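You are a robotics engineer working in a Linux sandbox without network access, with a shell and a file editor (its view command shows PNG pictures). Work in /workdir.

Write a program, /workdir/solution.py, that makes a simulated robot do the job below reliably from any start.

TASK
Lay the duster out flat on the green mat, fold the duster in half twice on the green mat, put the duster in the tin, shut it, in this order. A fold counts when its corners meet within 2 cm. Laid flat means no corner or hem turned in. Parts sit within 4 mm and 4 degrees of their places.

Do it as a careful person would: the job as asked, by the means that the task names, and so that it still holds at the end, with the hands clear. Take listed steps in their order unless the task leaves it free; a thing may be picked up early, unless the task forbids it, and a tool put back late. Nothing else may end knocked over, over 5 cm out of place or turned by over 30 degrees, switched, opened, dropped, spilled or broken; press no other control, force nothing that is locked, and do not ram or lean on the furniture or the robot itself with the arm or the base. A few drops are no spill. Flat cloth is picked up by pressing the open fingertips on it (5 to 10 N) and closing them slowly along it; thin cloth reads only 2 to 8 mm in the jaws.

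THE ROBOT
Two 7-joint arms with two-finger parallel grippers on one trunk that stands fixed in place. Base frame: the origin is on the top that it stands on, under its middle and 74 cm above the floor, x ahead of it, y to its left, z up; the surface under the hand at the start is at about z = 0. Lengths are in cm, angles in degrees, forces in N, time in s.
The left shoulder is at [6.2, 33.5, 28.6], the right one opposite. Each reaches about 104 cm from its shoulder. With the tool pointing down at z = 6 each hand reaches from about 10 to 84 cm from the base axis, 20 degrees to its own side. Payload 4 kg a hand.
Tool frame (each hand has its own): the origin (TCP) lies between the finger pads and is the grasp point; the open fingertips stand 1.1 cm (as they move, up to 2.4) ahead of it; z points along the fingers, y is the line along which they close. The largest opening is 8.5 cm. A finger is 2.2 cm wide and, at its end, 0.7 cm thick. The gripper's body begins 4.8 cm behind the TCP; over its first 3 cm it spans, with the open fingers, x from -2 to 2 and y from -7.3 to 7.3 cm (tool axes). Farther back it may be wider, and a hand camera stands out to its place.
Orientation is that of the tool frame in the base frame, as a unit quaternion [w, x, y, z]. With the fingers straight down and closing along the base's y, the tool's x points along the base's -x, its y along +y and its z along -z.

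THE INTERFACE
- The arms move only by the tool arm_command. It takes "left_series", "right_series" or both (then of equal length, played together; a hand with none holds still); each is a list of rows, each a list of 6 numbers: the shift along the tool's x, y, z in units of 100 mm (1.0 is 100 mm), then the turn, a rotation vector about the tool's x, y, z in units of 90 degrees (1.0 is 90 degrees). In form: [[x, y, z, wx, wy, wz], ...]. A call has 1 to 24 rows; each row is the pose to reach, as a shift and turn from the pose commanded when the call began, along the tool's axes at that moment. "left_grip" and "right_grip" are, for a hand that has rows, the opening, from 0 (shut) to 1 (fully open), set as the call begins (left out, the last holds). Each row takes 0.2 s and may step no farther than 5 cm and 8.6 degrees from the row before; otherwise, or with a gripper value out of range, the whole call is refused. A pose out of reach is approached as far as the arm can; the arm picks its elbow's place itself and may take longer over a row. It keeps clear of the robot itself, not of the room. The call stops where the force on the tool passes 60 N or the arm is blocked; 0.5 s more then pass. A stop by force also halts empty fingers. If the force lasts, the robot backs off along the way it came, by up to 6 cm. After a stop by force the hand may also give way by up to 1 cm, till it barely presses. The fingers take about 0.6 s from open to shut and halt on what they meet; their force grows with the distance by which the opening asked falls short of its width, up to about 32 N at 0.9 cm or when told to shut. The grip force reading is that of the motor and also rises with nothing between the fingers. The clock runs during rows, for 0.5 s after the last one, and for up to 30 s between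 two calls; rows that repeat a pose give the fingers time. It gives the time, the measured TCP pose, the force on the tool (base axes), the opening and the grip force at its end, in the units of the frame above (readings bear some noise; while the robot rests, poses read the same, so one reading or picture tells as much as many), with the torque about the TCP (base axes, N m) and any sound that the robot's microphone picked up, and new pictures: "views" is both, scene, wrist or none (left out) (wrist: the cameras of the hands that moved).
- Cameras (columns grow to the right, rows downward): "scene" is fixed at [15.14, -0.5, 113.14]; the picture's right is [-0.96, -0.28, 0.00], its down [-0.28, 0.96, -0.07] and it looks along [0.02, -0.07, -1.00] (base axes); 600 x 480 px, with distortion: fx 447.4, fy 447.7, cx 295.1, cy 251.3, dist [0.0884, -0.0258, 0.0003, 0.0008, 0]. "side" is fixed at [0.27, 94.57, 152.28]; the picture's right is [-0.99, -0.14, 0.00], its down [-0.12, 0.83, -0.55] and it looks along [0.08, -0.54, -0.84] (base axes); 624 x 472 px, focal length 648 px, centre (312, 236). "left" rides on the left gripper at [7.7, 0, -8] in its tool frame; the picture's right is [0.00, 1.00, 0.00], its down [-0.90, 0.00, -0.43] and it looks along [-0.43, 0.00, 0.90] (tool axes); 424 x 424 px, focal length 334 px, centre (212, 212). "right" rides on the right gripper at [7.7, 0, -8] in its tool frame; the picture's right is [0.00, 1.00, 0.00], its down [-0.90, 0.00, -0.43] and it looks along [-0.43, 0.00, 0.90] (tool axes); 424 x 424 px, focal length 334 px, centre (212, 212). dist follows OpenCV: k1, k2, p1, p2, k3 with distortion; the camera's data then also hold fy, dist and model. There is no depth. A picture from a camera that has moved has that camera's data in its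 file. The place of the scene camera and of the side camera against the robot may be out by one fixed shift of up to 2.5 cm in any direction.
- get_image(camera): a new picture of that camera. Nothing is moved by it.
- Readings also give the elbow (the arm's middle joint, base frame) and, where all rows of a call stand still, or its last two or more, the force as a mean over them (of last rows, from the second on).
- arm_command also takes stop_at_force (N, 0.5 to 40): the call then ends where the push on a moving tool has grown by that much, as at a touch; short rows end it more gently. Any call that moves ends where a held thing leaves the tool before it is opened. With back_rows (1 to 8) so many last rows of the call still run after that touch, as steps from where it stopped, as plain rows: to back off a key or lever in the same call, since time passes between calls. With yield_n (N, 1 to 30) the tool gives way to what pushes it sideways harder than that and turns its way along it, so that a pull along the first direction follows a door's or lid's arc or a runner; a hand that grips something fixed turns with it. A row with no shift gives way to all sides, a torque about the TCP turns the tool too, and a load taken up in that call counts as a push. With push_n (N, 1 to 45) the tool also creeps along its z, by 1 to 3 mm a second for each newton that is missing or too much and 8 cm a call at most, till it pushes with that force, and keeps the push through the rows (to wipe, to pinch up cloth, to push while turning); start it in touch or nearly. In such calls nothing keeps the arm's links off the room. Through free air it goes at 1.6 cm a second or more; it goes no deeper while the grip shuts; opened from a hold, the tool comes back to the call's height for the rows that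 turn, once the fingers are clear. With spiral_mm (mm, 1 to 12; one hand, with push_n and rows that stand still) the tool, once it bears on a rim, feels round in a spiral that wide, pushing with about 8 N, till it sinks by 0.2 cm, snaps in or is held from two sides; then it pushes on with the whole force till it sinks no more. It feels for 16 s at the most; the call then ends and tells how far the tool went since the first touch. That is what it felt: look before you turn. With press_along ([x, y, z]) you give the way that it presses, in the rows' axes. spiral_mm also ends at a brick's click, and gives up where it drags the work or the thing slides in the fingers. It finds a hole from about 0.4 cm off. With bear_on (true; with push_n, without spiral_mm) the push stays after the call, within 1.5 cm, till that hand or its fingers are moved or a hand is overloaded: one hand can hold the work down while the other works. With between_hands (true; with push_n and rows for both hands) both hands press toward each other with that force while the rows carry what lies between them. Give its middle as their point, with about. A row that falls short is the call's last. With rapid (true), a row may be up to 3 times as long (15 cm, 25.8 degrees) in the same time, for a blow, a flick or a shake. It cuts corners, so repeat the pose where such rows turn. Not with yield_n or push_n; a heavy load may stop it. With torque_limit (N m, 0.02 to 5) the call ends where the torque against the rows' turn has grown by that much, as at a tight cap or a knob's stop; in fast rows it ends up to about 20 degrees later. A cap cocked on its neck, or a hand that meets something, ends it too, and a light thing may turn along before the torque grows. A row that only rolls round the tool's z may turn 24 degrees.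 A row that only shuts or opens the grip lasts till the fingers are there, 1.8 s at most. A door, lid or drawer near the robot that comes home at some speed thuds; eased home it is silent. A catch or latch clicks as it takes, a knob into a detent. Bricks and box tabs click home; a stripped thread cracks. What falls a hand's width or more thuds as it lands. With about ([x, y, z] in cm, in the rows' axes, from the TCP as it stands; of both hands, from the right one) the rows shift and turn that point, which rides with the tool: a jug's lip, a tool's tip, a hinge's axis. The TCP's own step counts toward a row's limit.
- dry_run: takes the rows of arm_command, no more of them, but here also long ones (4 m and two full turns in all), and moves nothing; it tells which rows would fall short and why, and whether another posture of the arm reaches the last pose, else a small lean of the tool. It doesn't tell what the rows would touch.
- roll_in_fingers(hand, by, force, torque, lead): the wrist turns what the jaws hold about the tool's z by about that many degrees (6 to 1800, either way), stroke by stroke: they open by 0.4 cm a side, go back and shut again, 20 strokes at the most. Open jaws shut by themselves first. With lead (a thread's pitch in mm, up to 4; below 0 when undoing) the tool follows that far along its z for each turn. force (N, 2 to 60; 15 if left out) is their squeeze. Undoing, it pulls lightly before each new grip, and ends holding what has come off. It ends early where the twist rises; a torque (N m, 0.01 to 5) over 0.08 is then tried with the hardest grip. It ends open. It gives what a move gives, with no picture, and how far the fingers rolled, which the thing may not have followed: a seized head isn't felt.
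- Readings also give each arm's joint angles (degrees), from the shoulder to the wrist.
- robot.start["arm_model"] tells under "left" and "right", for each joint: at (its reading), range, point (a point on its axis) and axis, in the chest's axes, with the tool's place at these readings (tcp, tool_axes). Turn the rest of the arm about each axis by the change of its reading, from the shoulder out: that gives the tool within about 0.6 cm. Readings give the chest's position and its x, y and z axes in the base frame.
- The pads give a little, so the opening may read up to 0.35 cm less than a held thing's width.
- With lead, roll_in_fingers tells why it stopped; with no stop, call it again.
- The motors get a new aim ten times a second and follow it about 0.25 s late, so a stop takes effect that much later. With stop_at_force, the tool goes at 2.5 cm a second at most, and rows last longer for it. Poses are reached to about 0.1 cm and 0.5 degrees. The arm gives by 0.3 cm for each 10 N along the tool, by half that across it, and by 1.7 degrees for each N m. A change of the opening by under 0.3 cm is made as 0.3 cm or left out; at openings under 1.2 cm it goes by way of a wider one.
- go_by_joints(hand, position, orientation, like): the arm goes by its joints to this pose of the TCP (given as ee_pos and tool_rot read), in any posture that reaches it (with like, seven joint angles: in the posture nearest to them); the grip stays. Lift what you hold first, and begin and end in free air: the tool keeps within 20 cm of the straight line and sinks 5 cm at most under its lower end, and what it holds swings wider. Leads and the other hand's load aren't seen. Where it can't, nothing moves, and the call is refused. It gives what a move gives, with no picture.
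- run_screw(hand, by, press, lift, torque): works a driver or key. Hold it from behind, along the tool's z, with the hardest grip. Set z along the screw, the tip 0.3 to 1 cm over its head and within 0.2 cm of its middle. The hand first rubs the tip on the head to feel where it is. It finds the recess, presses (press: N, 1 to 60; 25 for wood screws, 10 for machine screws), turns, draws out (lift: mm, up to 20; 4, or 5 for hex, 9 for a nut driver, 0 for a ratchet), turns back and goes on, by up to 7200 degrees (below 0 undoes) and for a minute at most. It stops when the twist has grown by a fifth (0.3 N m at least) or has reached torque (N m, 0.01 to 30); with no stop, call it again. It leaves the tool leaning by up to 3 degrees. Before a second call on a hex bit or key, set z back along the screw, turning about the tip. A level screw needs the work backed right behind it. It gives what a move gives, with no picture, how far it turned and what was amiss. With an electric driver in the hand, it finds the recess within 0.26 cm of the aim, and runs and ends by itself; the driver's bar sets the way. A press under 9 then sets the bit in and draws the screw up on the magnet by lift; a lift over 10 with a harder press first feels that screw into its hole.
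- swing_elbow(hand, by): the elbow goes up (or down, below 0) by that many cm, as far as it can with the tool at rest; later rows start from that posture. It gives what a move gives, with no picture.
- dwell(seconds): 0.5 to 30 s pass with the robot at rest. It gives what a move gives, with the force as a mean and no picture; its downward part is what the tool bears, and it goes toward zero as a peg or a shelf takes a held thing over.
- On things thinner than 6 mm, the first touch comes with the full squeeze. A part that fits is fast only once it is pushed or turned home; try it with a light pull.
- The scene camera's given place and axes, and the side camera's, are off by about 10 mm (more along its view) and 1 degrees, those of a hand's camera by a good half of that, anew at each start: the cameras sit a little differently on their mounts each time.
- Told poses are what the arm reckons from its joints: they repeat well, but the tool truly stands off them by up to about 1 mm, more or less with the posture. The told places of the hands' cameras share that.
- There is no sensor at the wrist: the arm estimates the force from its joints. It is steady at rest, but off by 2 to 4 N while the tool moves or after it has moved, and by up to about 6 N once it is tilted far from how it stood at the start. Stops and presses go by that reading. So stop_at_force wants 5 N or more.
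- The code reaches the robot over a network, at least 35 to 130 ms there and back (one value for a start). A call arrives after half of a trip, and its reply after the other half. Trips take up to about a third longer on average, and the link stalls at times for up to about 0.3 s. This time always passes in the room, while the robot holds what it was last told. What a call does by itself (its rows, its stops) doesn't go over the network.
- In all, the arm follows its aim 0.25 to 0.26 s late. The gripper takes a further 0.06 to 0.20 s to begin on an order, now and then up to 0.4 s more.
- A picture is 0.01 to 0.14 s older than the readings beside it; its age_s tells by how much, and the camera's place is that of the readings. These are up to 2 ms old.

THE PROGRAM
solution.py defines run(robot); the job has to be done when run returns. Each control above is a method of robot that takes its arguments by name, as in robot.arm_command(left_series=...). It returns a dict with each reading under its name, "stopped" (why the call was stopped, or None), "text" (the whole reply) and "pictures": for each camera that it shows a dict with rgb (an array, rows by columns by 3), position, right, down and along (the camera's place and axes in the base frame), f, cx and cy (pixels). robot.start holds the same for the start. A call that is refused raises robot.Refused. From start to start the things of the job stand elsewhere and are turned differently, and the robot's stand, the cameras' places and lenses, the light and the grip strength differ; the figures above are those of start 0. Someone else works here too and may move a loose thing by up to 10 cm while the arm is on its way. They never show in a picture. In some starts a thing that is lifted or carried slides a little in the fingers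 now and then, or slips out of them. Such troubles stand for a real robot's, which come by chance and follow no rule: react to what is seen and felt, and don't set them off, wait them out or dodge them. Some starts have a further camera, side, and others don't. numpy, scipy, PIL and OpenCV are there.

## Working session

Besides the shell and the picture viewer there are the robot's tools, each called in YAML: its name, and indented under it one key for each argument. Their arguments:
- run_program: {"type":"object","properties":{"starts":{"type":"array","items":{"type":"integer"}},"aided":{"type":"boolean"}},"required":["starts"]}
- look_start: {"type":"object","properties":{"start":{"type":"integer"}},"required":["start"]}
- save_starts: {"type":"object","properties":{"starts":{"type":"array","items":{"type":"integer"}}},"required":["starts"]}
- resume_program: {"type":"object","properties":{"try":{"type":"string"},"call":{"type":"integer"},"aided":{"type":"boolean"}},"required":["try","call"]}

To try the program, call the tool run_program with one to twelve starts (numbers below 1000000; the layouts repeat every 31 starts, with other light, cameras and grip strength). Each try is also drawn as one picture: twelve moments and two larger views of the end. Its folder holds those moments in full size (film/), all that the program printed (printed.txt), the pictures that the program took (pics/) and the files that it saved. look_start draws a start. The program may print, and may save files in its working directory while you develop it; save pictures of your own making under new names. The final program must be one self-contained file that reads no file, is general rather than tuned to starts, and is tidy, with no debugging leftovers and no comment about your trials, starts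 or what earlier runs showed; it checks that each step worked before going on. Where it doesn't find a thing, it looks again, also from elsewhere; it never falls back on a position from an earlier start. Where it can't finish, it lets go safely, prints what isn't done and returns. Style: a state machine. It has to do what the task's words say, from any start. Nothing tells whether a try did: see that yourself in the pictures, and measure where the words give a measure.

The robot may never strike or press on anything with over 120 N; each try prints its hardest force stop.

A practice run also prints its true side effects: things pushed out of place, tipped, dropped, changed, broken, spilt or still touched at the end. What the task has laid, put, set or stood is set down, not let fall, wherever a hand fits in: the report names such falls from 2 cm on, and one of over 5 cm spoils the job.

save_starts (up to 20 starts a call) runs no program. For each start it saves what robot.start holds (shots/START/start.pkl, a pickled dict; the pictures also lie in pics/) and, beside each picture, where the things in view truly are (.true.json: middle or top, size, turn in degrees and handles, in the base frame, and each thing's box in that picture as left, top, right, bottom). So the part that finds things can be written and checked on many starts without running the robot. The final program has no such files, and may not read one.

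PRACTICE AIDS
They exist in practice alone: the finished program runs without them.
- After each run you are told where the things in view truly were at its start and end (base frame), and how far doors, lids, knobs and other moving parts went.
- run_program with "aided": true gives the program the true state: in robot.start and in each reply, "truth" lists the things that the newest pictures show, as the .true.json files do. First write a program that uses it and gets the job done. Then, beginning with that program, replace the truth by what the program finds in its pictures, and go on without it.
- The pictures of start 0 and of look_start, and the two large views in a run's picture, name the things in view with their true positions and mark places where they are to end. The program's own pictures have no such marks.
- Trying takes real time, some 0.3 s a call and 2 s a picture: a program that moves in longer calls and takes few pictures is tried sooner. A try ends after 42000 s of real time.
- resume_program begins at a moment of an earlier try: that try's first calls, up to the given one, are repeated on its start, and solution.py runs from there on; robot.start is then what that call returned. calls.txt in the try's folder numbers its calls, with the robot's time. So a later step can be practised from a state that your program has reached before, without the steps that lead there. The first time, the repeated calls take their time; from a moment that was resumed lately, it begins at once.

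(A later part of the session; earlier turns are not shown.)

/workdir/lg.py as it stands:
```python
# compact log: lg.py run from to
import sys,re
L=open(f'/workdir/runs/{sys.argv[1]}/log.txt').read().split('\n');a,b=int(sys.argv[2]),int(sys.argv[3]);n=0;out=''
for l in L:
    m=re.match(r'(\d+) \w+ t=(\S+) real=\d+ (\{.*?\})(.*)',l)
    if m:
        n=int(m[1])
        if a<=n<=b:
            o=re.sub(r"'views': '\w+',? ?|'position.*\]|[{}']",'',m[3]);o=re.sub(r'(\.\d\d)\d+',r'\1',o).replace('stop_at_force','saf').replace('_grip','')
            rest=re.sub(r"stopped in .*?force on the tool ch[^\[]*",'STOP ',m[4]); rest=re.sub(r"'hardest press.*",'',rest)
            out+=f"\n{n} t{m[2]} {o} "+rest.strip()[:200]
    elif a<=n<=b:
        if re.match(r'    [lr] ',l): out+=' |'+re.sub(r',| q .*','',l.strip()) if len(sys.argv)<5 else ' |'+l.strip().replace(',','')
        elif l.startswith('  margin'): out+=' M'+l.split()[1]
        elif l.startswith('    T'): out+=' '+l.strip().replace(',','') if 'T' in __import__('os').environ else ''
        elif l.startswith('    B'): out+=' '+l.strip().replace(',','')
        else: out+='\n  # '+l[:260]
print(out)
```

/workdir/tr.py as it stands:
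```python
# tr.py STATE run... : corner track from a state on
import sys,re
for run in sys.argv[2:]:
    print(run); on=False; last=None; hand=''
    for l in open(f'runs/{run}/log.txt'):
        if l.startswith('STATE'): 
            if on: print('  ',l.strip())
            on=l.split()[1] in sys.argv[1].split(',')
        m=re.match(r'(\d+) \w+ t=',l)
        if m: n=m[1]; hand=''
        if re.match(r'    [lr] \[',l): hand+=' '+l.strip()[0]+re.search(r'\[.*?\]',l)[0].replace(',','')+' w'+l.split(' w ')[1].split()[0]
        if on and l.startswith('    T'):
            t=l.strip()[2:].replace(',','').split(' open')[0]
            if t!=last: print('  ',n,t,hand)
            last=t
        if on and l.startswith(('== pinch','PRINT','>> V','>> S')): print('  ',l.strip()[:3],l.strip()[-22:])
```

View /workdir/m.png

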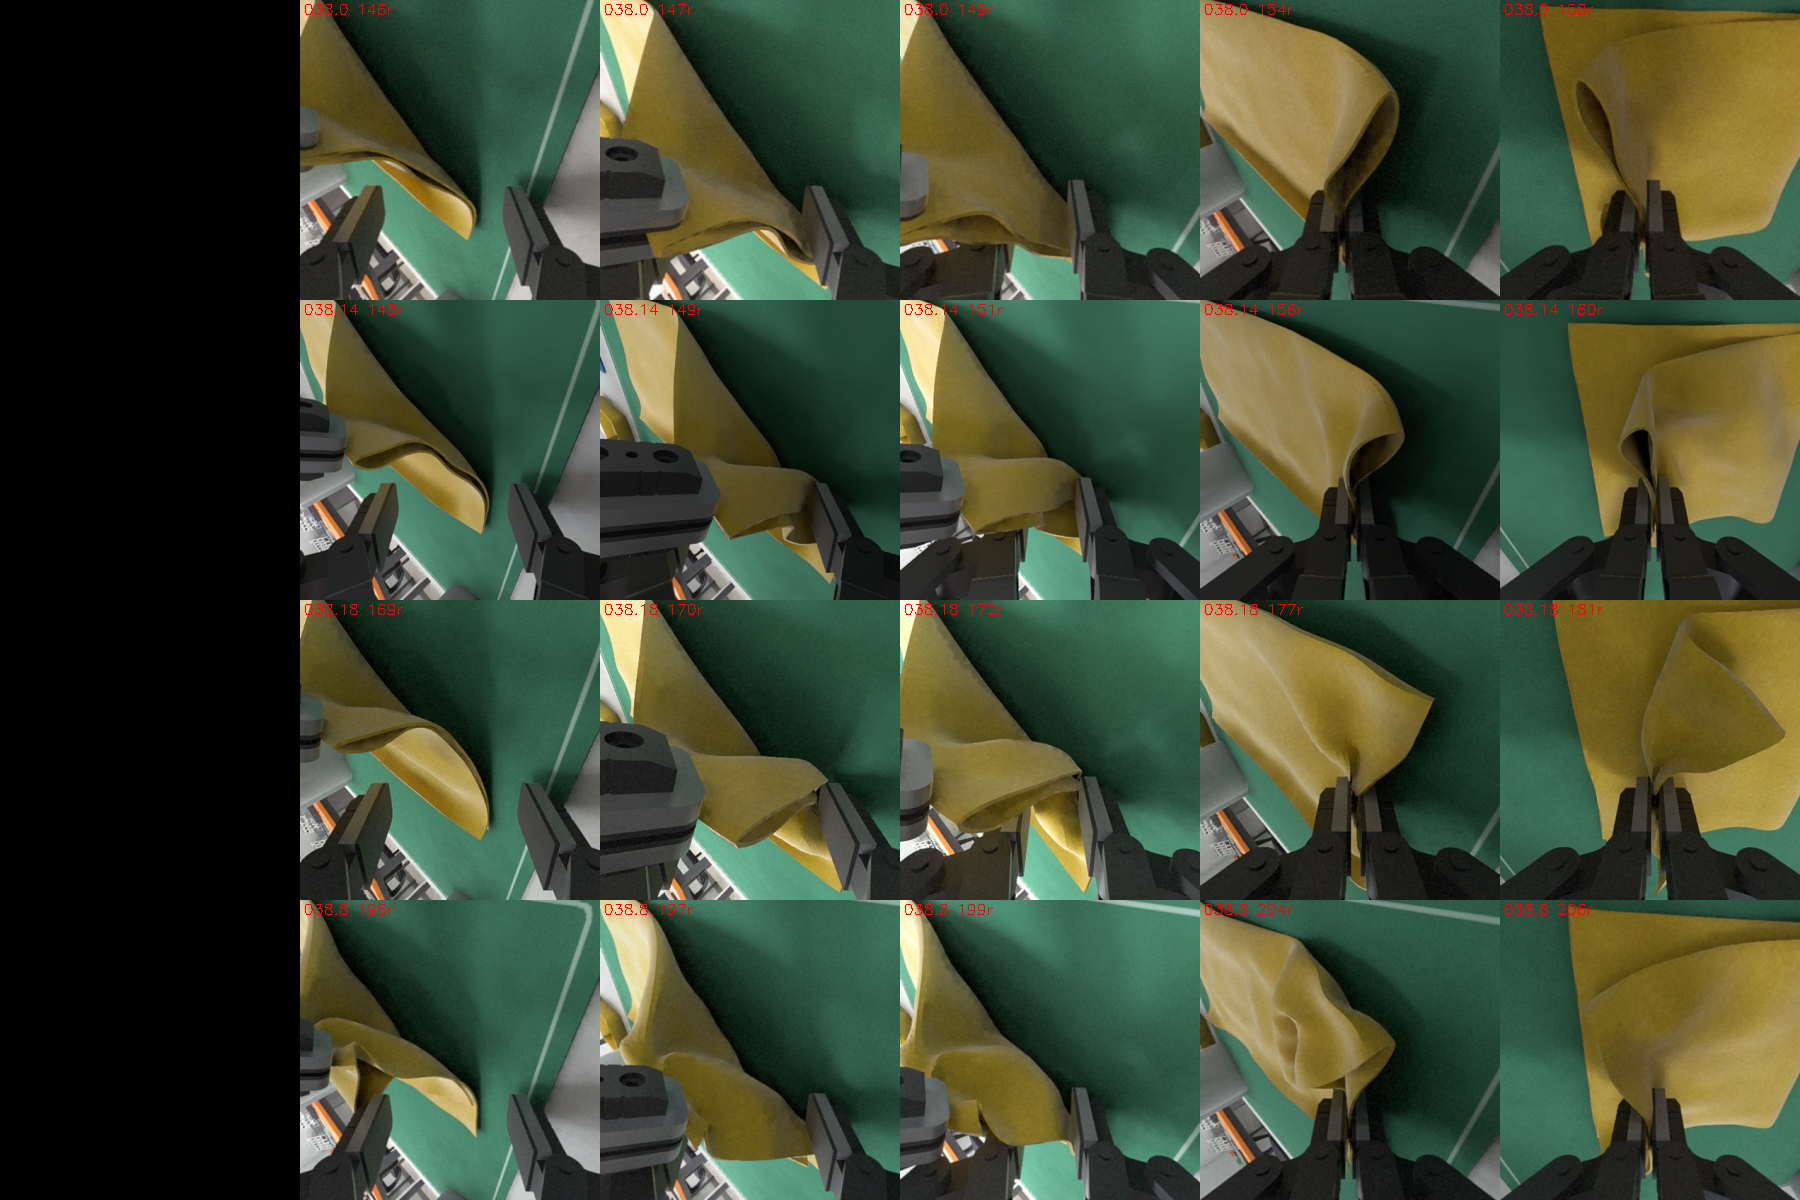

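```bash
cd /workdir; A=24,19,13 python3 st.py 360 5 038_start0:160-166 038_start3:159-165 038_start7:160-166 038_start8:208-214 038_start10:170-176 038_start12:173-179 038_start14:162-168 038_start18:183-189 038_start6:212-220 038_start26:164-172 2>&1 | tail -3
```

```text
(no output)
```

View /workdir/m.png

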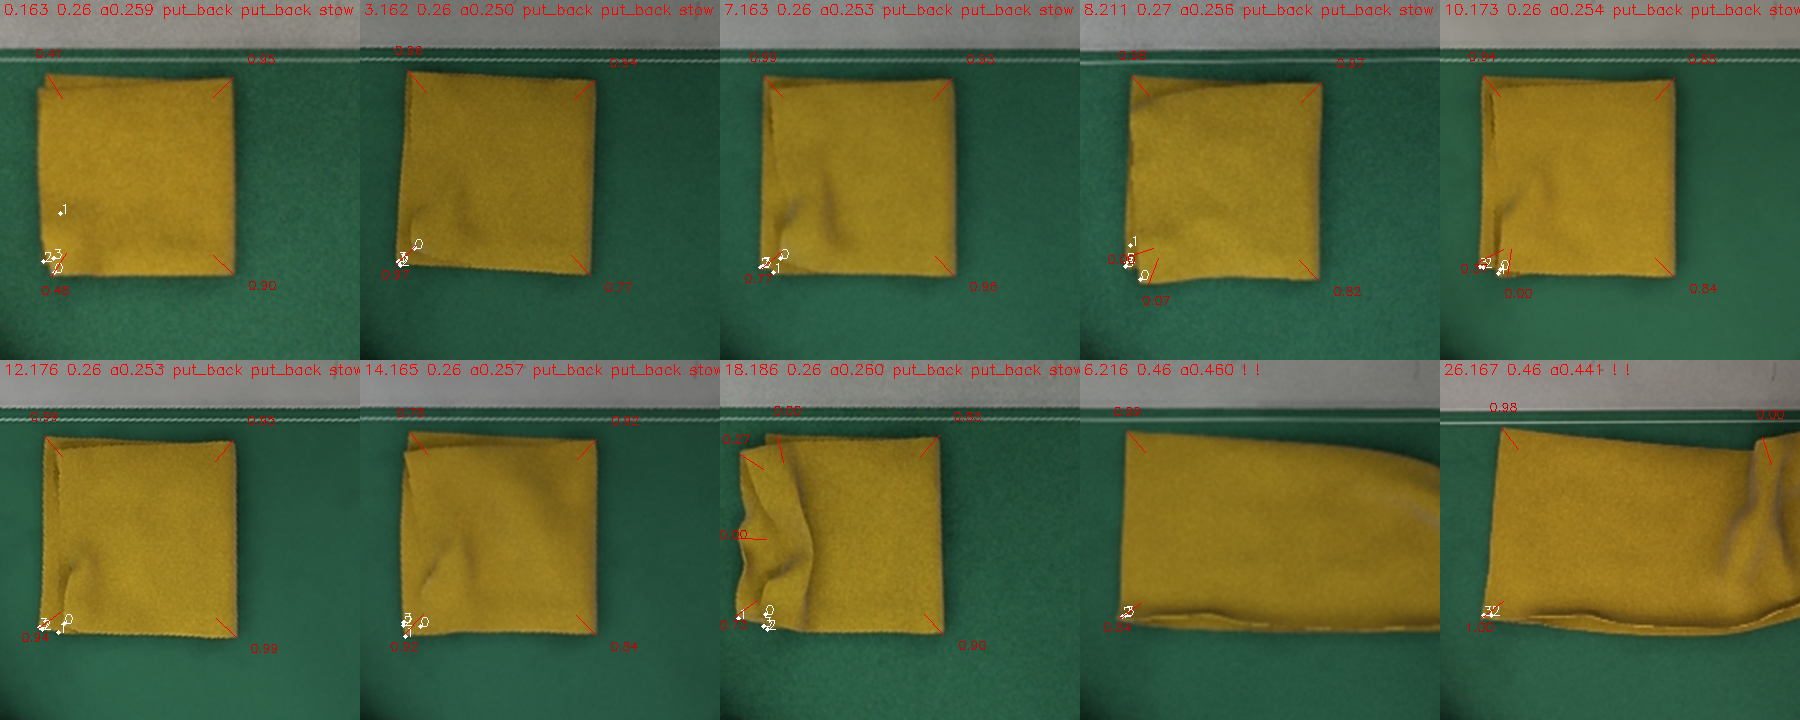

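```bash
cd /workdir; python3 lg.py 038_start6 164 180 | cut -c1-200; echo; python3 lg.py 038_start14 134 146 | cut -c1-200; echo; python3 lg.py 038_start13 236 250 | cut -c1-200
```

```text
164 t362.9 right: 0.70  |r [23.9 -6.9 9.8] F [-0.8 0.9 0.7] w 6.01 0.0 B tin [40.7 -20.9 2.5] -90.0 0 B tin lid [33.2 -42.3 1.8] 5.0 0
  # >> take [. left [30.5, 3.1, 0.6, 89.7, 6.1, 12.0] Tip([31.6, 3.1] 180 q0.00) [1.10 3.60 7.50 90 0.00 0.05]] M3.5
165 t368.0 left: 0.42  |l [30.73 1.25 13.92] F [2.3 3.0 -0.1] w 3.63 0.0
166 t368.8   |l [30.74 1.26 13.9] F [2.2 2.9 0.0] w 3.6 0.1 B tin [40.7 -20.9 2.5] -90.0 0 B tin lid [33.2 -42.3 1.8] 5.0 0
  # == hover [. left [30.5, 3.1, 0.6, 89.7, 6.1, 12.0] 3.60] -> Outline(a0.101 open0.48 [Tip([31.5, 1.2] 136 q0.97)])
  # == differs [] -> False
167 t370.5 left: 0.42  |l [30.73 3.59 3.84] F [2.6 1.2 -0.2] w 3.6 0.0
168 t371.9 saf: 5 STOP |l [30.67 3.71 2.9] F [0.3 2.6 1.2] w 3.6 0.0
169 t372.9 push_n: 7.3  |l [30.94 3.65 2.83] F [2.3 3.9 6.8] M [-0.17 -0.15 0.04] w 3.7 0.3
170 t374.2 left: 0.42, push_n: 7.3  |l [30.73 3.65 2.87] F [2.0 5.3 7.2] M [-0.23 -0.22 -0.12] w 3.63 1.4
171 t375.4 left: np.float64(0.33), push_n: 7.3  |l [30.69 3.62 2.9] F [5.6 4.4 7.2] M [-0.06 -0.46 0.15] w 2.9 3.5
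172 t376.7 left: np.float64(0.25), push_n: 7.3  |l [30.47 3.55 2.89] F [8.3 2.6 7.8] M [0.27 -0.44 -0.07] w 2.24 4.0
173 t377.9 left: np.float64(0.16), push_n: 7.3  |l [29.89 3.58 2.9] F [7.2 2.4 7.1] M [-0.16 -0.06 -0.14] w 1.32 3.7
174 t379.2 left: 0.05, push_n: 3.8  |l [29.29 3.6 2.89] F [3.1 0.6 2.8] M [0.1 -0.08 0.04] w 0.23 0.0
175 t380.4 left: 0.0, push_n: 2.8  |l [29.26 3.69 2.89] F [3.1 0.0 3.1] M [-0.24 -0.09 0.06] w 0.0 32.9
176 t381.3   |l [29.26 3.69 2.89] F [3.1 0.0 3.1] w 0.0 32.5
177 t382.3  stopped in row 1 (left hand): the held thing left the tool; the commanded pose is now the measured one |l [29.06 3.77 3.3] F [0.7 0.9 -0.2] w 0.0 33.1
  # == pinch [. left [30.5, 3.1, 0.6, 89.7, 6.1, 12.0] 3.60 7.50 179.67] -> False
178 t383.7 left: 0.42  |l [29.07 3.77 3.3] F [0.7 0.8 -0.2] w 3.6 0.1 M4.4
179 t386.7   |l [30.74 3.54 8.79] F [2.8 2.1 -1.0] w 3.6 0.0
180 t387.8 left: 0.42  |l [30.61 1.13 13.9] F [1.3 1.1 -1.2] w 3.6 0.1


134 t296.7 left: 0.42  |l [30.66 1.18 13.82] F [0.8 0.3 1.0] w 3.64 0.0
135 t298.2   |l [30.59 1.12 13.72] F [1.2 -0.5 0.2] w 3.64 0.1 B tin [50.5 -19.0 2.5] -135.0 0 B tin lid [23.4 -43.1 1.8] 97.0 0
  # == hover [. left [30.5, 3.1, 0.6, 89.5, 6.1, 12.0] 3.60] -> Outline(a0.098 open0.48 [Tip([31.6, 1.1] 136 q0.97)])
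  # == differs [] -> False
136 t299.8 left: 0.42  |l [30.73 3.62 3.81] F [1.0 -1.3 1.0] w 3.64 0.0
137 t301.1 saf: 5 STOP |l [30.71 3.57 2.9] F [1.6 -0.4 1.5] w 3.64 0.1
138 t302.1 push_n: 8.5  |l [30.86 3.55 2.82] F [1.5 0.5 7.7] M [0.08 0.09 0.18] w 3.67 0.6
139 t303.2 left: 0.42, push_n: 8.5  |l [30.69 3.55 2.86] F [3.4 1.0 9.0] M [0.18 0.12 0.05] w 3.67 0.9
140 t304.4 left: np.float64(0.33), push_n: 8.5  |l [30.53 3.53 2.89] F [5.2 1.5 8.5] M [0.04 -0.01 0.1] w 2.97 1.8
141 t305.5 left: np.float64(0.25), push_n: 8.5  |l [30.26 3.51 2.91] F [6.1 2.0 7.5] M [0.05 0.03 0.14] w 2.06 2.9
142 t306.7 left: np.float64(0.16), push_n: 8.5  |l [29.78 3.51 2.9] F [6.9 0.3 5.7] M [0.08 0.23 0.04] w 1.19 3.3
143 t307.8 left: 0.05, push_n: 5.0  |l [29.45 3.41 3.04] F [5.2 -1.5 6.9] M [0.06 0.21 0.04] w 0.49 6.0
144 t309.0 left: 0.0, push_n: 4.0  |l [29.31 3.56 3.08] F [3.7 -2.4 5.5] M [0.1 0.3 0.06] w 0.45 5.1
145 t309.7   |l [29.31 3.55 3.08] F [3.6 -2.2 5.5] w 0.45 5.5 B tin [50.5 -19.0 2.5] -135.0 0 B tin lid [23.4 -43.1 1.8] 97.0 0
146 t311.0   |l [29.03 3.69 3.52] F [0.1 -0.1 2.0] w 0.21 26.2 B tin [50.5 -19.0 2.5] -135.0 0 B tin lid [23.4 -43.1 1.8] 97.0 0
  # == pinch [. left [30.5, 3.1, 0.6, 89.5, 6.1, 12.0] 3.60 7.50 179.53] -> True M4.4


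236 t484.8 right: 0.70  |r [24.08 -6.9 9.74] F [-1.0 -1.7 4.1] w 6.01 0.1 B tin [54.0 -3.6 2.5] 90.0 0 B tin lid [37.1 -37.6 1.8] 18.0 0
  # >> take [. left [30.5, 3.0, 0.6, 91.0, 5.8, 12.1] Tip([31.6, 3.1] 181 q0.00) [1.10 3.60 7.50 90 0.00 0.05]] M3.3
237 t489.8 left: 0.42  |l [30.6 1.08 14.08] F [0.6 0.5 0.6] w 3.64 0.0
238 t491.3   |l [30.6 0.99 14.04] F [-1.1 1.2 1.4] w 3.64 0.1 B tin [54.0 -3.6 2.5] 90.0 0 B tin lid [37.1 -37.6 1.8] 18.0 0
  # == hover [. left [30.5, 3.0, 0.6, 91.0, 5.8, 12.1] 3.60] -> Outline(a0.093 open0.48 [Tip([31.6, 1.2] 137 q0.99)])
  # == differs [] -> False
239 t493.1 left: 0.42  |l [30.6 3.53 3.81] F [-0.8 -0.2 1.5] w 3.64 0.1
240 t494.4 saf: 5 STOP |l [30.64 3.52 2.88] F [-0.4 0.3 1.2] w 3.6 0.1
241 t495.4 push_n: 9.0  |l [30.82 3.49 2.82] F [0.5 2.4 7.3] M [0.0 -0.15 0.3] w 3.68 0.8
242 t496.6 left: 0.42, push_n: 9.0  |l [30.74 3.5 2.82] F [0.9 2.1 9.5] M [0.29 -0.29 0.28] w 3.68 1.2
243 t497.7 left: np.float64(0.33), push_n: 9.0  |l [30.76 3.48 2.9] F [6.7 1.8 7.8] M [0.16 -0.24 0.17] w 3.0 3.8
244 t498.9 left: np.float64(0.25), push_n: 9.0  |l [30.33 3.44 2.89] F [6.9 2.6 8.5] M [0.05 -0.22 0.13] w 2.2 3.2
245 t500.0 left: np.float64(0.16), push_n: 9.0  |l [29.86 3.43 2.87] F [5.5 0.9 8.8] M [0.17 -0.28 0.15] w 1.32 2.7
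246 t502.1 left: 0.05, push_n: 5.5  |l [29.17 3.48 2.85] F [2.4 1.3 3.5] M [0.08 0.12 0.16] w 0.0 0.0
247 t503.2 left: 0.0, push_n: 4.5  |l [29.07 3.58 2.84] F [-0.6 -0.3 3.9] M [0.21 -0.2 0.12] w 0.0 25.0
248 t504.0   |l [29.07 3.58 2.84] F [-0.5 -0.2 4.0] w 0.0 25.3
249 t504.7   |l [29.0 3.65 3.26] F [-0.3 1.7 0.3] w 0.0 24.7
  # == pinch [. left [30.5, 3.0, 0.6, 91.0, 5.8, 12.1] 3.60 7.50 180.97] -> False
250 t506.1 left: 0.42  |l [29.01 3.63 3.37] F [0.7 1.8 0.3] w 3.6 0.1 M4.2
```

```bash
cd /workdir; for s in 0 21 9 13 18 20 26 6 7 3; do d=$(ls -d runs/03[67]_start$s); echo $d $(grep -h ">> V2" $d/log.txt | head -1); awk '/>> V2/{on=1} on&&/^    l \[/&&/ M /{print} on&&/== pinch/{print substr($0,length($0)-8); exit}' $d/log.txt | sed 's/ q .*//' | cut -c1-110; done
```

```text
runs/036_start0 >> V2 2 8.5 0 3 -1 1
    l [30.26, 3.39, 2.86] F [1.6, 0.5, 5.2] M [-0.05, 0.26, 0.04] w 3.64 0.3
    l [30.2, 3.38, 2.9] F [4.5, 0.9, 5.9] M [0.06, -0.16, 0.16] w 2.92 2.2
    l [29.81, 3.33, 2.91] F [6.5, 1.6, 7.3] M [0.05, -0.02, -0.07] w 2.2 3.3
    l [29.39, 3.36, 2.9] F [5.5, 1.1, 6.1] M [0.17, 0.03, -0.08] w 1.44 1.9
    l [28.9, 3.29, 3.0] F [4.2, 1.0, 6.2] M [0.02, 0.17, -0.06] w 0.64 4.1
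    l [28.69, 3.47, 3.22] F [0.6, 1.1, 9.7] M [-0.01, 0.35, 0.0] w 0.24 31.8
] -> True
runs/036_start21
runs/036_start9 >> V2 3.2 9 1 3 -1 1
    l [30.43, 4.68, 2.84] F [1.2, 4.0, 5.9] M [-0.42, 0.18, 0.05] w 3.05 0.1
    l [30.36, 4.7, 2.92] F [2.1, 3.5, 6.1] M [-0.06, -0.18, 0.03] w 2.48 1.6
    l [30.24, 4.66, 2.89] F [3.6, 3.7, 3.0] M [-0.24, -0.46, 0.07] w 2.05 3.0
    l [29.97, 4.66, 2.9] F [4.3, 3.1, 5.3] M [-0.16, -0.25, 0.05] w 1.27 2.8
    l [29.62, 4.64, 2.87] F [3.4, 1.0, 3.7] M [-0.1, -0.08, -0.05] w 0.68 12.1
    l [29.35, 4.89, 2.85] F [0.4, 1.8, 3.9] M [-0.16, -0.34, 0.05] w 0.0 33.3
 -> False
runs/037_start13 >> V2 3.2 9 0 3 -1 1
    l [30.02, 4.77, 2.85] F [0.7, 0.5, 7.3] M [0.33, -0.04, 0.27] w 3.6 0.6
    l [29.94, 4.72, 2.88] F [5.5, 1.7, 7.6] M [0.26, -0.07, 0.17] w 3.0 2.5
    l [29.55, 4.73, 2.9] F [6.3, 0.5, 8.4] M [0.51, 0.04, 0.17] w 2.16 2.4
    l [29.19, 4.7, 2.9] F [5.4, 3.2, 11.1] M [0.22, -0.02, 0.14] w 1.25 1.7
    l [28.86, 4.72, 2.9] F [3.0, 0.3, 5.2] M [0.12, -0.02, 0.2] w 0.6 2.9
    l [28.66, 4.75, 3.19] F [0.7, 0.1, 7.3] M [-0.02, 0.13, 0.07] w 0.2 31.2
] -> True
runs/037_start18 >> V2 3.2 9 2 3 -1 1
    l [29.91, 4.76, 2.85] F [0.1, 1.0, 5.9] M [-0.12, -0.03, 0.04] w 3.07 0.7
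    l [30.26, 4.74, 2.9] F [4.8, 1.1, 4.8] M [0.15, 0.02, -0.33] w 1.47 1.9
    l [30.03, 4.66, 3.12] F [3.6, 0.0, 3.8] M [-0.19, 0.28, -0.1] w 0.32 10.5
    l [30.01, 4.83, 3.19] F [2.9, -0.3, 3.1] M [-0.14, 0.26, -0.04] w 0.32 8.9
] -> True
runs/037_start20
runs/037_start26 >> V2 2 7.5 2 3 -0.5 0
    l [29.63, 3.82, 2.89] F [-0.5, 1.3, 4.9] M [0.08, 0.0, 0.0] w 3.04 0.0
    l [29.83, 3.82, 2.89] F [1.8, 1.4, 6.3] M [-0.01, -0.03, 0.06] w 1.25 1.7
    l [29.88, 3.74, 2.96] F [1.8, 1.1, 5.6] M [-0.03, -0.02, -0.01] w 0.49 7.8
    l [29.84, 3.85, 3.02] F [2.6, -0.3, 3.7] M [-0.06, 0.04, 0.04] w 0.43 6.9
] -> True
runs/036_start6 >> V2 2 7.5 1 3 -0.5 1
    l [30.5, 3.32, 2.87] F [0.9, 2.3, 6.7] M [-0.08, -0.35, 0.06] w 3.07 0.5
    l [30.51, 3.32, 2.91] F [6.9, 2.6, 5.4] M [0.07, -0.24, -0.07] w 2.51 2.8
    l [30.14, 3.29, 2.9] F [8.7, 3.9, 4.8] M [-0.29, 0.17, -0.2] w 2.01 2.3
    l [29.84, 3.3, 2.92] F [7.7, 4.0, 5.5] M [-0.01, 0.06, -0.13] w 1.45 1.8
    l [29.37, 3.32, 2.96] F [7.3, 3.7, 5.9] M [-0.13, 0.27, -0.08] w 0.59 4.2
    l [29.32, 3.36, 2.98] F [7.1, 0.7, 3.1] M [-0.11, 0.38, -0.03] w 0.59 3.9
] -> True
runs/036_start7 >> V2 2 8.5 2 3 -1 1
    l [29.88, 3.5, 2.87] F [-0.3, 1.2, 5.7] M [0.16, -0.16, 0.17] w 3.04 0.3
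    l [30.07, 3.53, 2.89] F [2.3, 1.5, 5.9] M [0.33, -0.21, 0.12] w 1.4 1.1
    l [29.86, 3.44, 2.86] F [-0.5, -2.3, 3.0] M [0.21, -0.18, 0.17] w 0.35 0.0
    l [29.74, 3.64, 2.86] F [-0.3, -1.7, 1.3] M [0.18, -0.05, 0.16] w 0.0 33.8
 -> False
runs/036_start3 >> V2 2 8.5 1 3 -1 1
    l [30.28, 3.57, 2.91] F [0.9, 0.8, 6.8] M [0.09, 0.06, -0.06] w 3.04 0.4
    l [30.21, 3.54, 2.9] F [3.9, 0.0, 6.3] M [0.24, 0.01, -0.04] w 2.48 1.7
    l [29.99, 3.56, 2.94] F [4.0, 0.0, 4.9] M [0.2, 0.03, -0.07] w 1.96 1.9
    l [29.63, 3.54, 2.91] F [3.2, 0.4, 6.5] M [0.34, -0.13, 0.08] w 1.2 2.0
    l [29.48, 3.47, 3.1] F [4.8, 0.6, 8.8] M [0.05, 0.09, -0.19] w 0.48 7.7
    l [29.32, 3.67, 3.28] F [3.0, -0.1, 4.8] M [0.15, 0.06, -0.17] w 0.32 3.4
] -> True
```

```bash
cd /workdir; python3 tr.py stow,check_tin 038_start7 038_start12 038_start3 038_start14 038_start10 | cut -c1-150 | grep -v STATE
```

```text
038_start7
   176 [[18.3 27.6 1.0] [17.3 28.1 1.1] [17.6 29.0 0.5] [17.7 28.9 0.3]] top 2.8  r[25.47 16.94 37.86] w8.5
   >>  >> S0
   180 [[18.3 27.6 1.0] [17.3 28.1 1.2] [17.6 29.0 0.5] [17.7 28.9 0.3]] top 2.8  r[24.21 16.55 2.52] w5.23
   190 [[18.0 28.3 1.0] [17.4 28.5 0.9] [17.8 29.4 0.5] [17.7 28.9 0.4]] top 2.8  r[24.24 18.82 2.84] w1.05
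   191 [[17.9 28.4 1.0] [17.4 28.6 0.8] [17.8 29.5 0.5] [17.7 29.0 0.4]] top 3.1  r[24.3 18.93 3.2] w0.97
   ==  0 10.00 89.23] -> True
   192 [[16.4 24.3 10.9] [18.1 25.4 9.6] [18.0 24.7 8.0] [18.1 23.2 7.4]] top 20.9  r[24.3 22.14 21.34] w0.97
   193 [[39.2 0.3 10.8] [40.1 2.3 9.5] [40.3 1.6 7.9] [41.0 0.1 7.4]] top 21.0  r[46.74 1.96 21.43] w0.62
   194 [[39.1 0.3 10.8] [40.0 2.3 9.5] [40.1 1.8 7.9] [40.8 0.6 7.4]] top 21.0  r[46.75 1.96 21.42] w0.62
   195 [[34.9 10.5 6.7] [35.7 12.5 5.4] [35.8 12.2 3.9] [36.6 11.1 3.2]] top 16.8  r[42.58 12.16 17.25] w0.62
   196 [[38.5 -0.9 1.0] [39.1 0.2 1.1] [38.3 1.1 0.9] [38.5 1.4 0.6]] top 3.6  r[49.3 -4.3 3.9] w0.62
   197 [[38.7 -1.0 1.0] [39.2 0.2 1.1] [38.4 1.1 0.9] [38.6 1.5 0.6]] top 2.5  r[49.77 -5.34 4.16] w3.04
038_start12
   190 [[17.9 27.3 0.9] [17.3 27.7 0.8] [17.5 28.9 0.6] [17.6 29.1 0.5]] top 2.1  r[19.29 20.62 37.86] w8.53
   >>  >> S0
   204 [[17.8 27.6 0.9] [17.4 28.2 0.7] [17.7 29.4 0.6] [17.6 29.1 0.4]] top 2.9  r[24.19 18.79 2.86] w1.0
   205 [[17.8 27.6 0.9] [17.4 28.2 0.7] [17.7 29.4 0.6] [17.6 29.1 0.4]] top 3.5  r[24.3 18.87 3.47] w0.95
   ==  0 10.00 88.89] -> True
   206 [[17.2 23.5 11.2] [17.4 24.0 9.4] [17.5 24.1 8.0] [17.6 23.1 7.2]] top 21.4  r[24.24 22.04 21.3] w0.68
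   207 [[38.4 -9.6 11.2] [38.5 -9.2 9.4] [38.6 -9.3 8.0] [39.0 -10.6 7.3]] top 21.5  r[45.57 -8.73 21.35] w0.68
   208 [[38.5 -9.8 11.2] [38.5 -9.4 9.4] [38.6 -9.5 8.0] [39.0 -10.7 7.3]] top 21.5  r[45.55 -8.7 21.35] w0.68
   209 [[35.4 1.1 7.1] [35.4 1.6 5.3] [35.4 1.7 3.9] [35.9 0.4 3.2]] top 17.4  r[42.49 1.85 17.27] w0.68
   210 [[38.6 -11.3 1.2] [38.5 -10.1 1.0] [38.1 -8.8 0.9] [38.1 -8.8 0.6]] top 4.4  r[47.38 -15.33 4.01] w0.68
   211 [[38.5 -11.3 1.1] [38.5 -10.0 0.9] [38.1 -8.8 0.8] [38.1 -8.7 0.6]] top 3.9  r[47.6 -16.61 4.16] w3.08
   214 [[38.6 -11.3 1.1] [38.5 -10.0 0.9] [38.1 -8.8 0.9] [38.1 -8.7 0.6]] top 2.5  r[41.81 -13.83 26.75] w8.53
038_start3
   175 [[19.0 28.0 0.9] [18.0 29.2 1.2] [17.8 29.0 0.7] [18.1 29.2 0.3]] top 1.9  r[25.71 17.1 37.9] w8.52
   >>  >> S0
   189 [[18.8 28.7 0.9] [18.2 29.9 1.0] [17.9 29.6 0.6] [18.1 29.2 0.3]] top 2.8  r[24.51 19.08 2.83] w1.04
   190 [[18.8 28.9 0.8] [18.2 30.0 0.9] [18.0 29.8 0.6] [18.1 29.2 0.3]] top 3.0  r[24.54 19.19 3.28] w1.04
   ==  0 10.00 87.04] -> True
   191 [[18.9 25.0 9.9] [18.8 26.1 8.4] [18.2 25.1 8.0] [18.7 24.2 7.4]] top 20.7  r[24.63 22.3 21.37] w1.04
   192 [[32.7 -5.3 9.8] [32.4 -4.4 8.2] [32.1 -5.4 7.8] [33.0 -6.5 7.1]] top 20.5  r[39.02 -5.58 21.26] w1.0
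   193 [[32.9 -5.3 9.8] [32.5 -4.4 8.2] [32.3 -5.6 7.8] [33.1 -6.5 7.1]] top 20.5  r[39.04 -5.46 21.3] w1.0
   194 [[29.5 6.3 5.9] [29.2 7.3 4.4] [29.0 6.3 3.9] [29.8 5.7 3.2]] top 16.4  r[35.93 5.09 17.23] w1.0
   195 [[32.0 -5.5 1.2] [31.6 -4.1 1.6] [31.0 -4.6 1.0] [31.2 -4.5 0.7]] top 3.9  r[40.88 -12.0 3.91] w1.0
   196 [[32.6 -6.3 1.2] [32.3 -4.9 1.6] [31.6 -5.3 1.0] [31.8 -5.2 0.7]] top 3.6  r[41.18 -13.16 4.21] w3.4
   201 [[32.6 -6.3 1.2] [32.3 -4.9 1.6] [31.6 -5.3 1.0] [31.8 -5.2 0.7]] top 2.0  r[35.23 -10.57 26.88] w8.52
   215 [[32.6 -6.3 1.2] [32.3 -4.8 1.6] [31.7 -5.2 1.0] [31.9 -5.1 0.7]] top 2.0  r[36.54 -12.9 26.83] w8.52
038_start14
   179 [[17.7 27.6 0.8] [17.0 28.7 0.7] [17.8 28.8 0.6] [18.0 28.8 0.3]] top 2.1  r[20.75 18.33 37.87] w8.5
   >>  >> S1
   183 [[17.6 27.6 0.8] [17.0 28.7 0.7] [17.8 28.8 0.6] [18.0 28.8 0.3]] top 2.1  r[24.23 16.9 2.27] w6.23
   195 [[17.8 28.3 0.8] [17.4 29.1 0.6] [18.0 29.1 0.5] [18.0 28.8 0.3]] top 3.2  r[24.33 19.89 2.7] w0.66
   196 [[17.8 28.5 0.8] [17.4 29.3 0.6] [18.0 29.3 0.5] [18.0 28.8 0.3]] top 3.5  r[24.41 19.83 3.02] w0.59
   ==  0 10.00 89.03] -> True
   197 [[17.8 24.8 11.2] [17.8 25.3 9.9] [17.8 23.5 9.4] [18.3 22.8 9.0]] top 21.9  r[24.45 23.04 21.41] w0.59
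   198 [[33.6 -3.5 11.2] [33.2 -3.1 9.9] [34.6 -4.4 9.3] [35.5 -4.7 8.9]] top 21.8  r[39.68 -0.16 21.36] w0.49
   199 [[33.8 -3.7 11.1] [33.4 -3.3 9.8] [34.8 -4.7 9.3] [35.7 -4.8 8.9]] top 21.8  r[39.69 -0.14 21.33] w0.49
   200 [[24.6 5.6 7.2] [24.2 6.1 6.0] [25.4 4.8 5.3] [26.2 4.9 4.8]] top 17.8  r[31.15 8.41 17.32] w0.49
   201 [[33.5 -3.8 1.2] [32.7 -2.9 1.2] [32.7 -3.0 0.9] [33.0 -2.9 0.7]] top 4.3  r[43.63 -4.29 3.83] w0.49
   202 [[33.5 -3.8 1.2] [32.7 -2.9 1.2] [32.7 -3.0 0.9] [33.0 -2.9 0.7]] top 2.9  r[44.52 -5.13 4.17] w2.87
038_start10
   187 [[17.5 27.6 1.8] [17.2 27.7 1.7] [17.6 28.8 0.6] [17.6 29.1 0.5]] top 2.3  r[19.26 20.67 37.79] w8.51
   >>  >> S2
   200 [[17.5 26.8 1.5] [17.5 27.8 1.9] [17.8 28.9 0.7] [17.7 29.1 0.6]] top 2.3  l[28.89 17.03 3.1] w0.47
   201 [[17.5 26.8 1.4] [17.6 27.8 1.8] [18.0 29.0 0.7] [17.9 29.1 0.6]] top 2.5  l[28.64 17.13 3.64] w0.25
   ==  0 7.50 179.21] -> True
   202 [[17.6 27.0 1.5] [17.6 27.8 1.8] [17.9 28.9 0.7] [17.8 29.1 0.6]] top 6.9  l[28.07 19.36 7.91] w0.21
   204 [[17.6 27.1 1.5] [17.6 27.8 1.8] [17.9 28.9 0.7] [17.8 29.1 0.6]] top 7.0  r[23.81 18.54 4.57] w6.0
   205 [[17.6 27.1 1.5] [17.6 27.8 1.8] [17.9 28.9 0.7] [17.8 29.1 0.6]] top 6.8  r[24.09 18.27 4.27] w4.2
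   206 [[17.7 27.0 1.6] [17.6 27.7 1.9] [17.9 28.9 0.7] [17.8 29.1 0.6]] top 6.8  r[24.59 17.4 3.6] w2.32
   207 [[17.7 27.1 1.5] [17.6 27.8 1.8] [18.0 29.0 0.7] [17.9 29.1 0.6]] top 3.9  l[29.09 17.74 4.86] w0.21
   208 [[17.7 27.2 1.5] [17.6 27.9 1.7] [18.0 29.0 0.7] [17.9 29.1 0.6]] top 4.4  l[29.39 17.71 4.76] w2.32
   210 [[17.7 27.3 1.5] [17.6 27.9 1.7] [18.0 29.0 0.7] [17.9 29.1 0.5]] top 4.5  r[24.27 16.77 3.24] w1.16
   211 [[17.8 27.3 1.6] [17.6 27.9 1.8] [18.0 29.0 0.7] [17.9 29.1 0.6]] top 4.1  r[24.29 16.53 2.81] w0.4
   ==  == pinch -> scooped
   213 [[20.3 22.5 8.6] [20.1 22.3 7.8] [20.7 21.0 6.6] [20.6 19.9 6.5]] top 23.4  r[23.86 21.11 21.27] w0.36
   214 [[36.7 -6.0 8.6] [36.6 -6.7 7.7] [37.7 -7.8 6.5] [38.0 -8.9 6.4]] top 23.3  r[40.66 -6.76 21.2] w0.36
   215 [[36.9 -6.1 8.5] [36.7 -6.5 7.7] [37.6 -7.6 6.5] [37.8 -8.6 6.5]] top 23.3  r[40.68 -6.72 21.2] w0.36
   216 [[33.1 4.3 4.7] [33.0 4.3 4.1] [33.7 3.2 2.7] [33.9 2.0 2.6]] top 19.4  r[37.15 3.08 17.32] w0.36
   217 [[35.4 -8.5 2.0] [35.2 -8.3 1.9] [35.0 -7.6 0.9] [35.1 -8.0 0.7]] top 6.3  r[43.49 -13.68 3.82] w0.36
   218 [[35.4 -8.5 2.0] [35.2 -8.3 2.0] [35.0 -7.5 0.9] [35.1 -7.9 0.7]] top 4.9  r[43.89 -14.85 4.1] w2.75
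   221 [[35.4 -8.7 1.9] [35.2 -8.3 2.0] [35.0 -7.5 0.9] [35.1 -7.9 0.7]] top 2.4  r[37.39 -11.67 26.8] w8.47
```

```bash
cd /workdir; python3 c.py 6 300 038_start7 189r 190r 191r 194r 196r 200r 038_start12 203r 204r 205r 208r 210r 214r  038_start14 194r 195r 196r 199r 201r 205r 038_start10 210r 211r 212r 215r 217r 221r 2>&1 | tail -3; ls runs/038_start{7,12,14,10}/r{1[89],2}*.pkl | tr '\n' ' ' | sed 's/runs.038_start//g; s/.pkl//g'
```

```text
    d=pickle.load(open(f'/workdir/runs/{run}/r{n:03d}.pkl','rb'))
                  ~~~~^^^^^^^^^^^^^^^^^^^^^^^^^^^^^^^^^^^^^^^^^^
FileNotFoundError: [Errno 2] No such file or directory: '/workdir/runs/038_start7/r189.pkl'
10/r185 10/r187 10/r188 10/r190 10/r200 10/r201 10/r202 10/r203 10/r204 10/r205 10/r206 10/r207 10/r208 10/r210 10/r211 10/r213 10/r214 10/r215 10/r216 10/r217 10/r218 10/r221 10/r224 10/r234 12/r188 12/r190 12/r192 12/r193 12/r194 12/r204 12/r205 12/r206 12/r207 12/r208 12/r209 12/r210 12/r211 12/r214 12/r217 12/r227 14/r181 14/r182 14/r183 14/r195 14/r196 14/r197 14/r198 14/r199 14/r200 14/r201 14/r202 14/r205 14/r208 14/r218 7/r180 7/r190 7/r191 7/r192 7/r193 7/r194 7/r195 7/r196 7/r197 7/r200 7/r203 7/r213 
```

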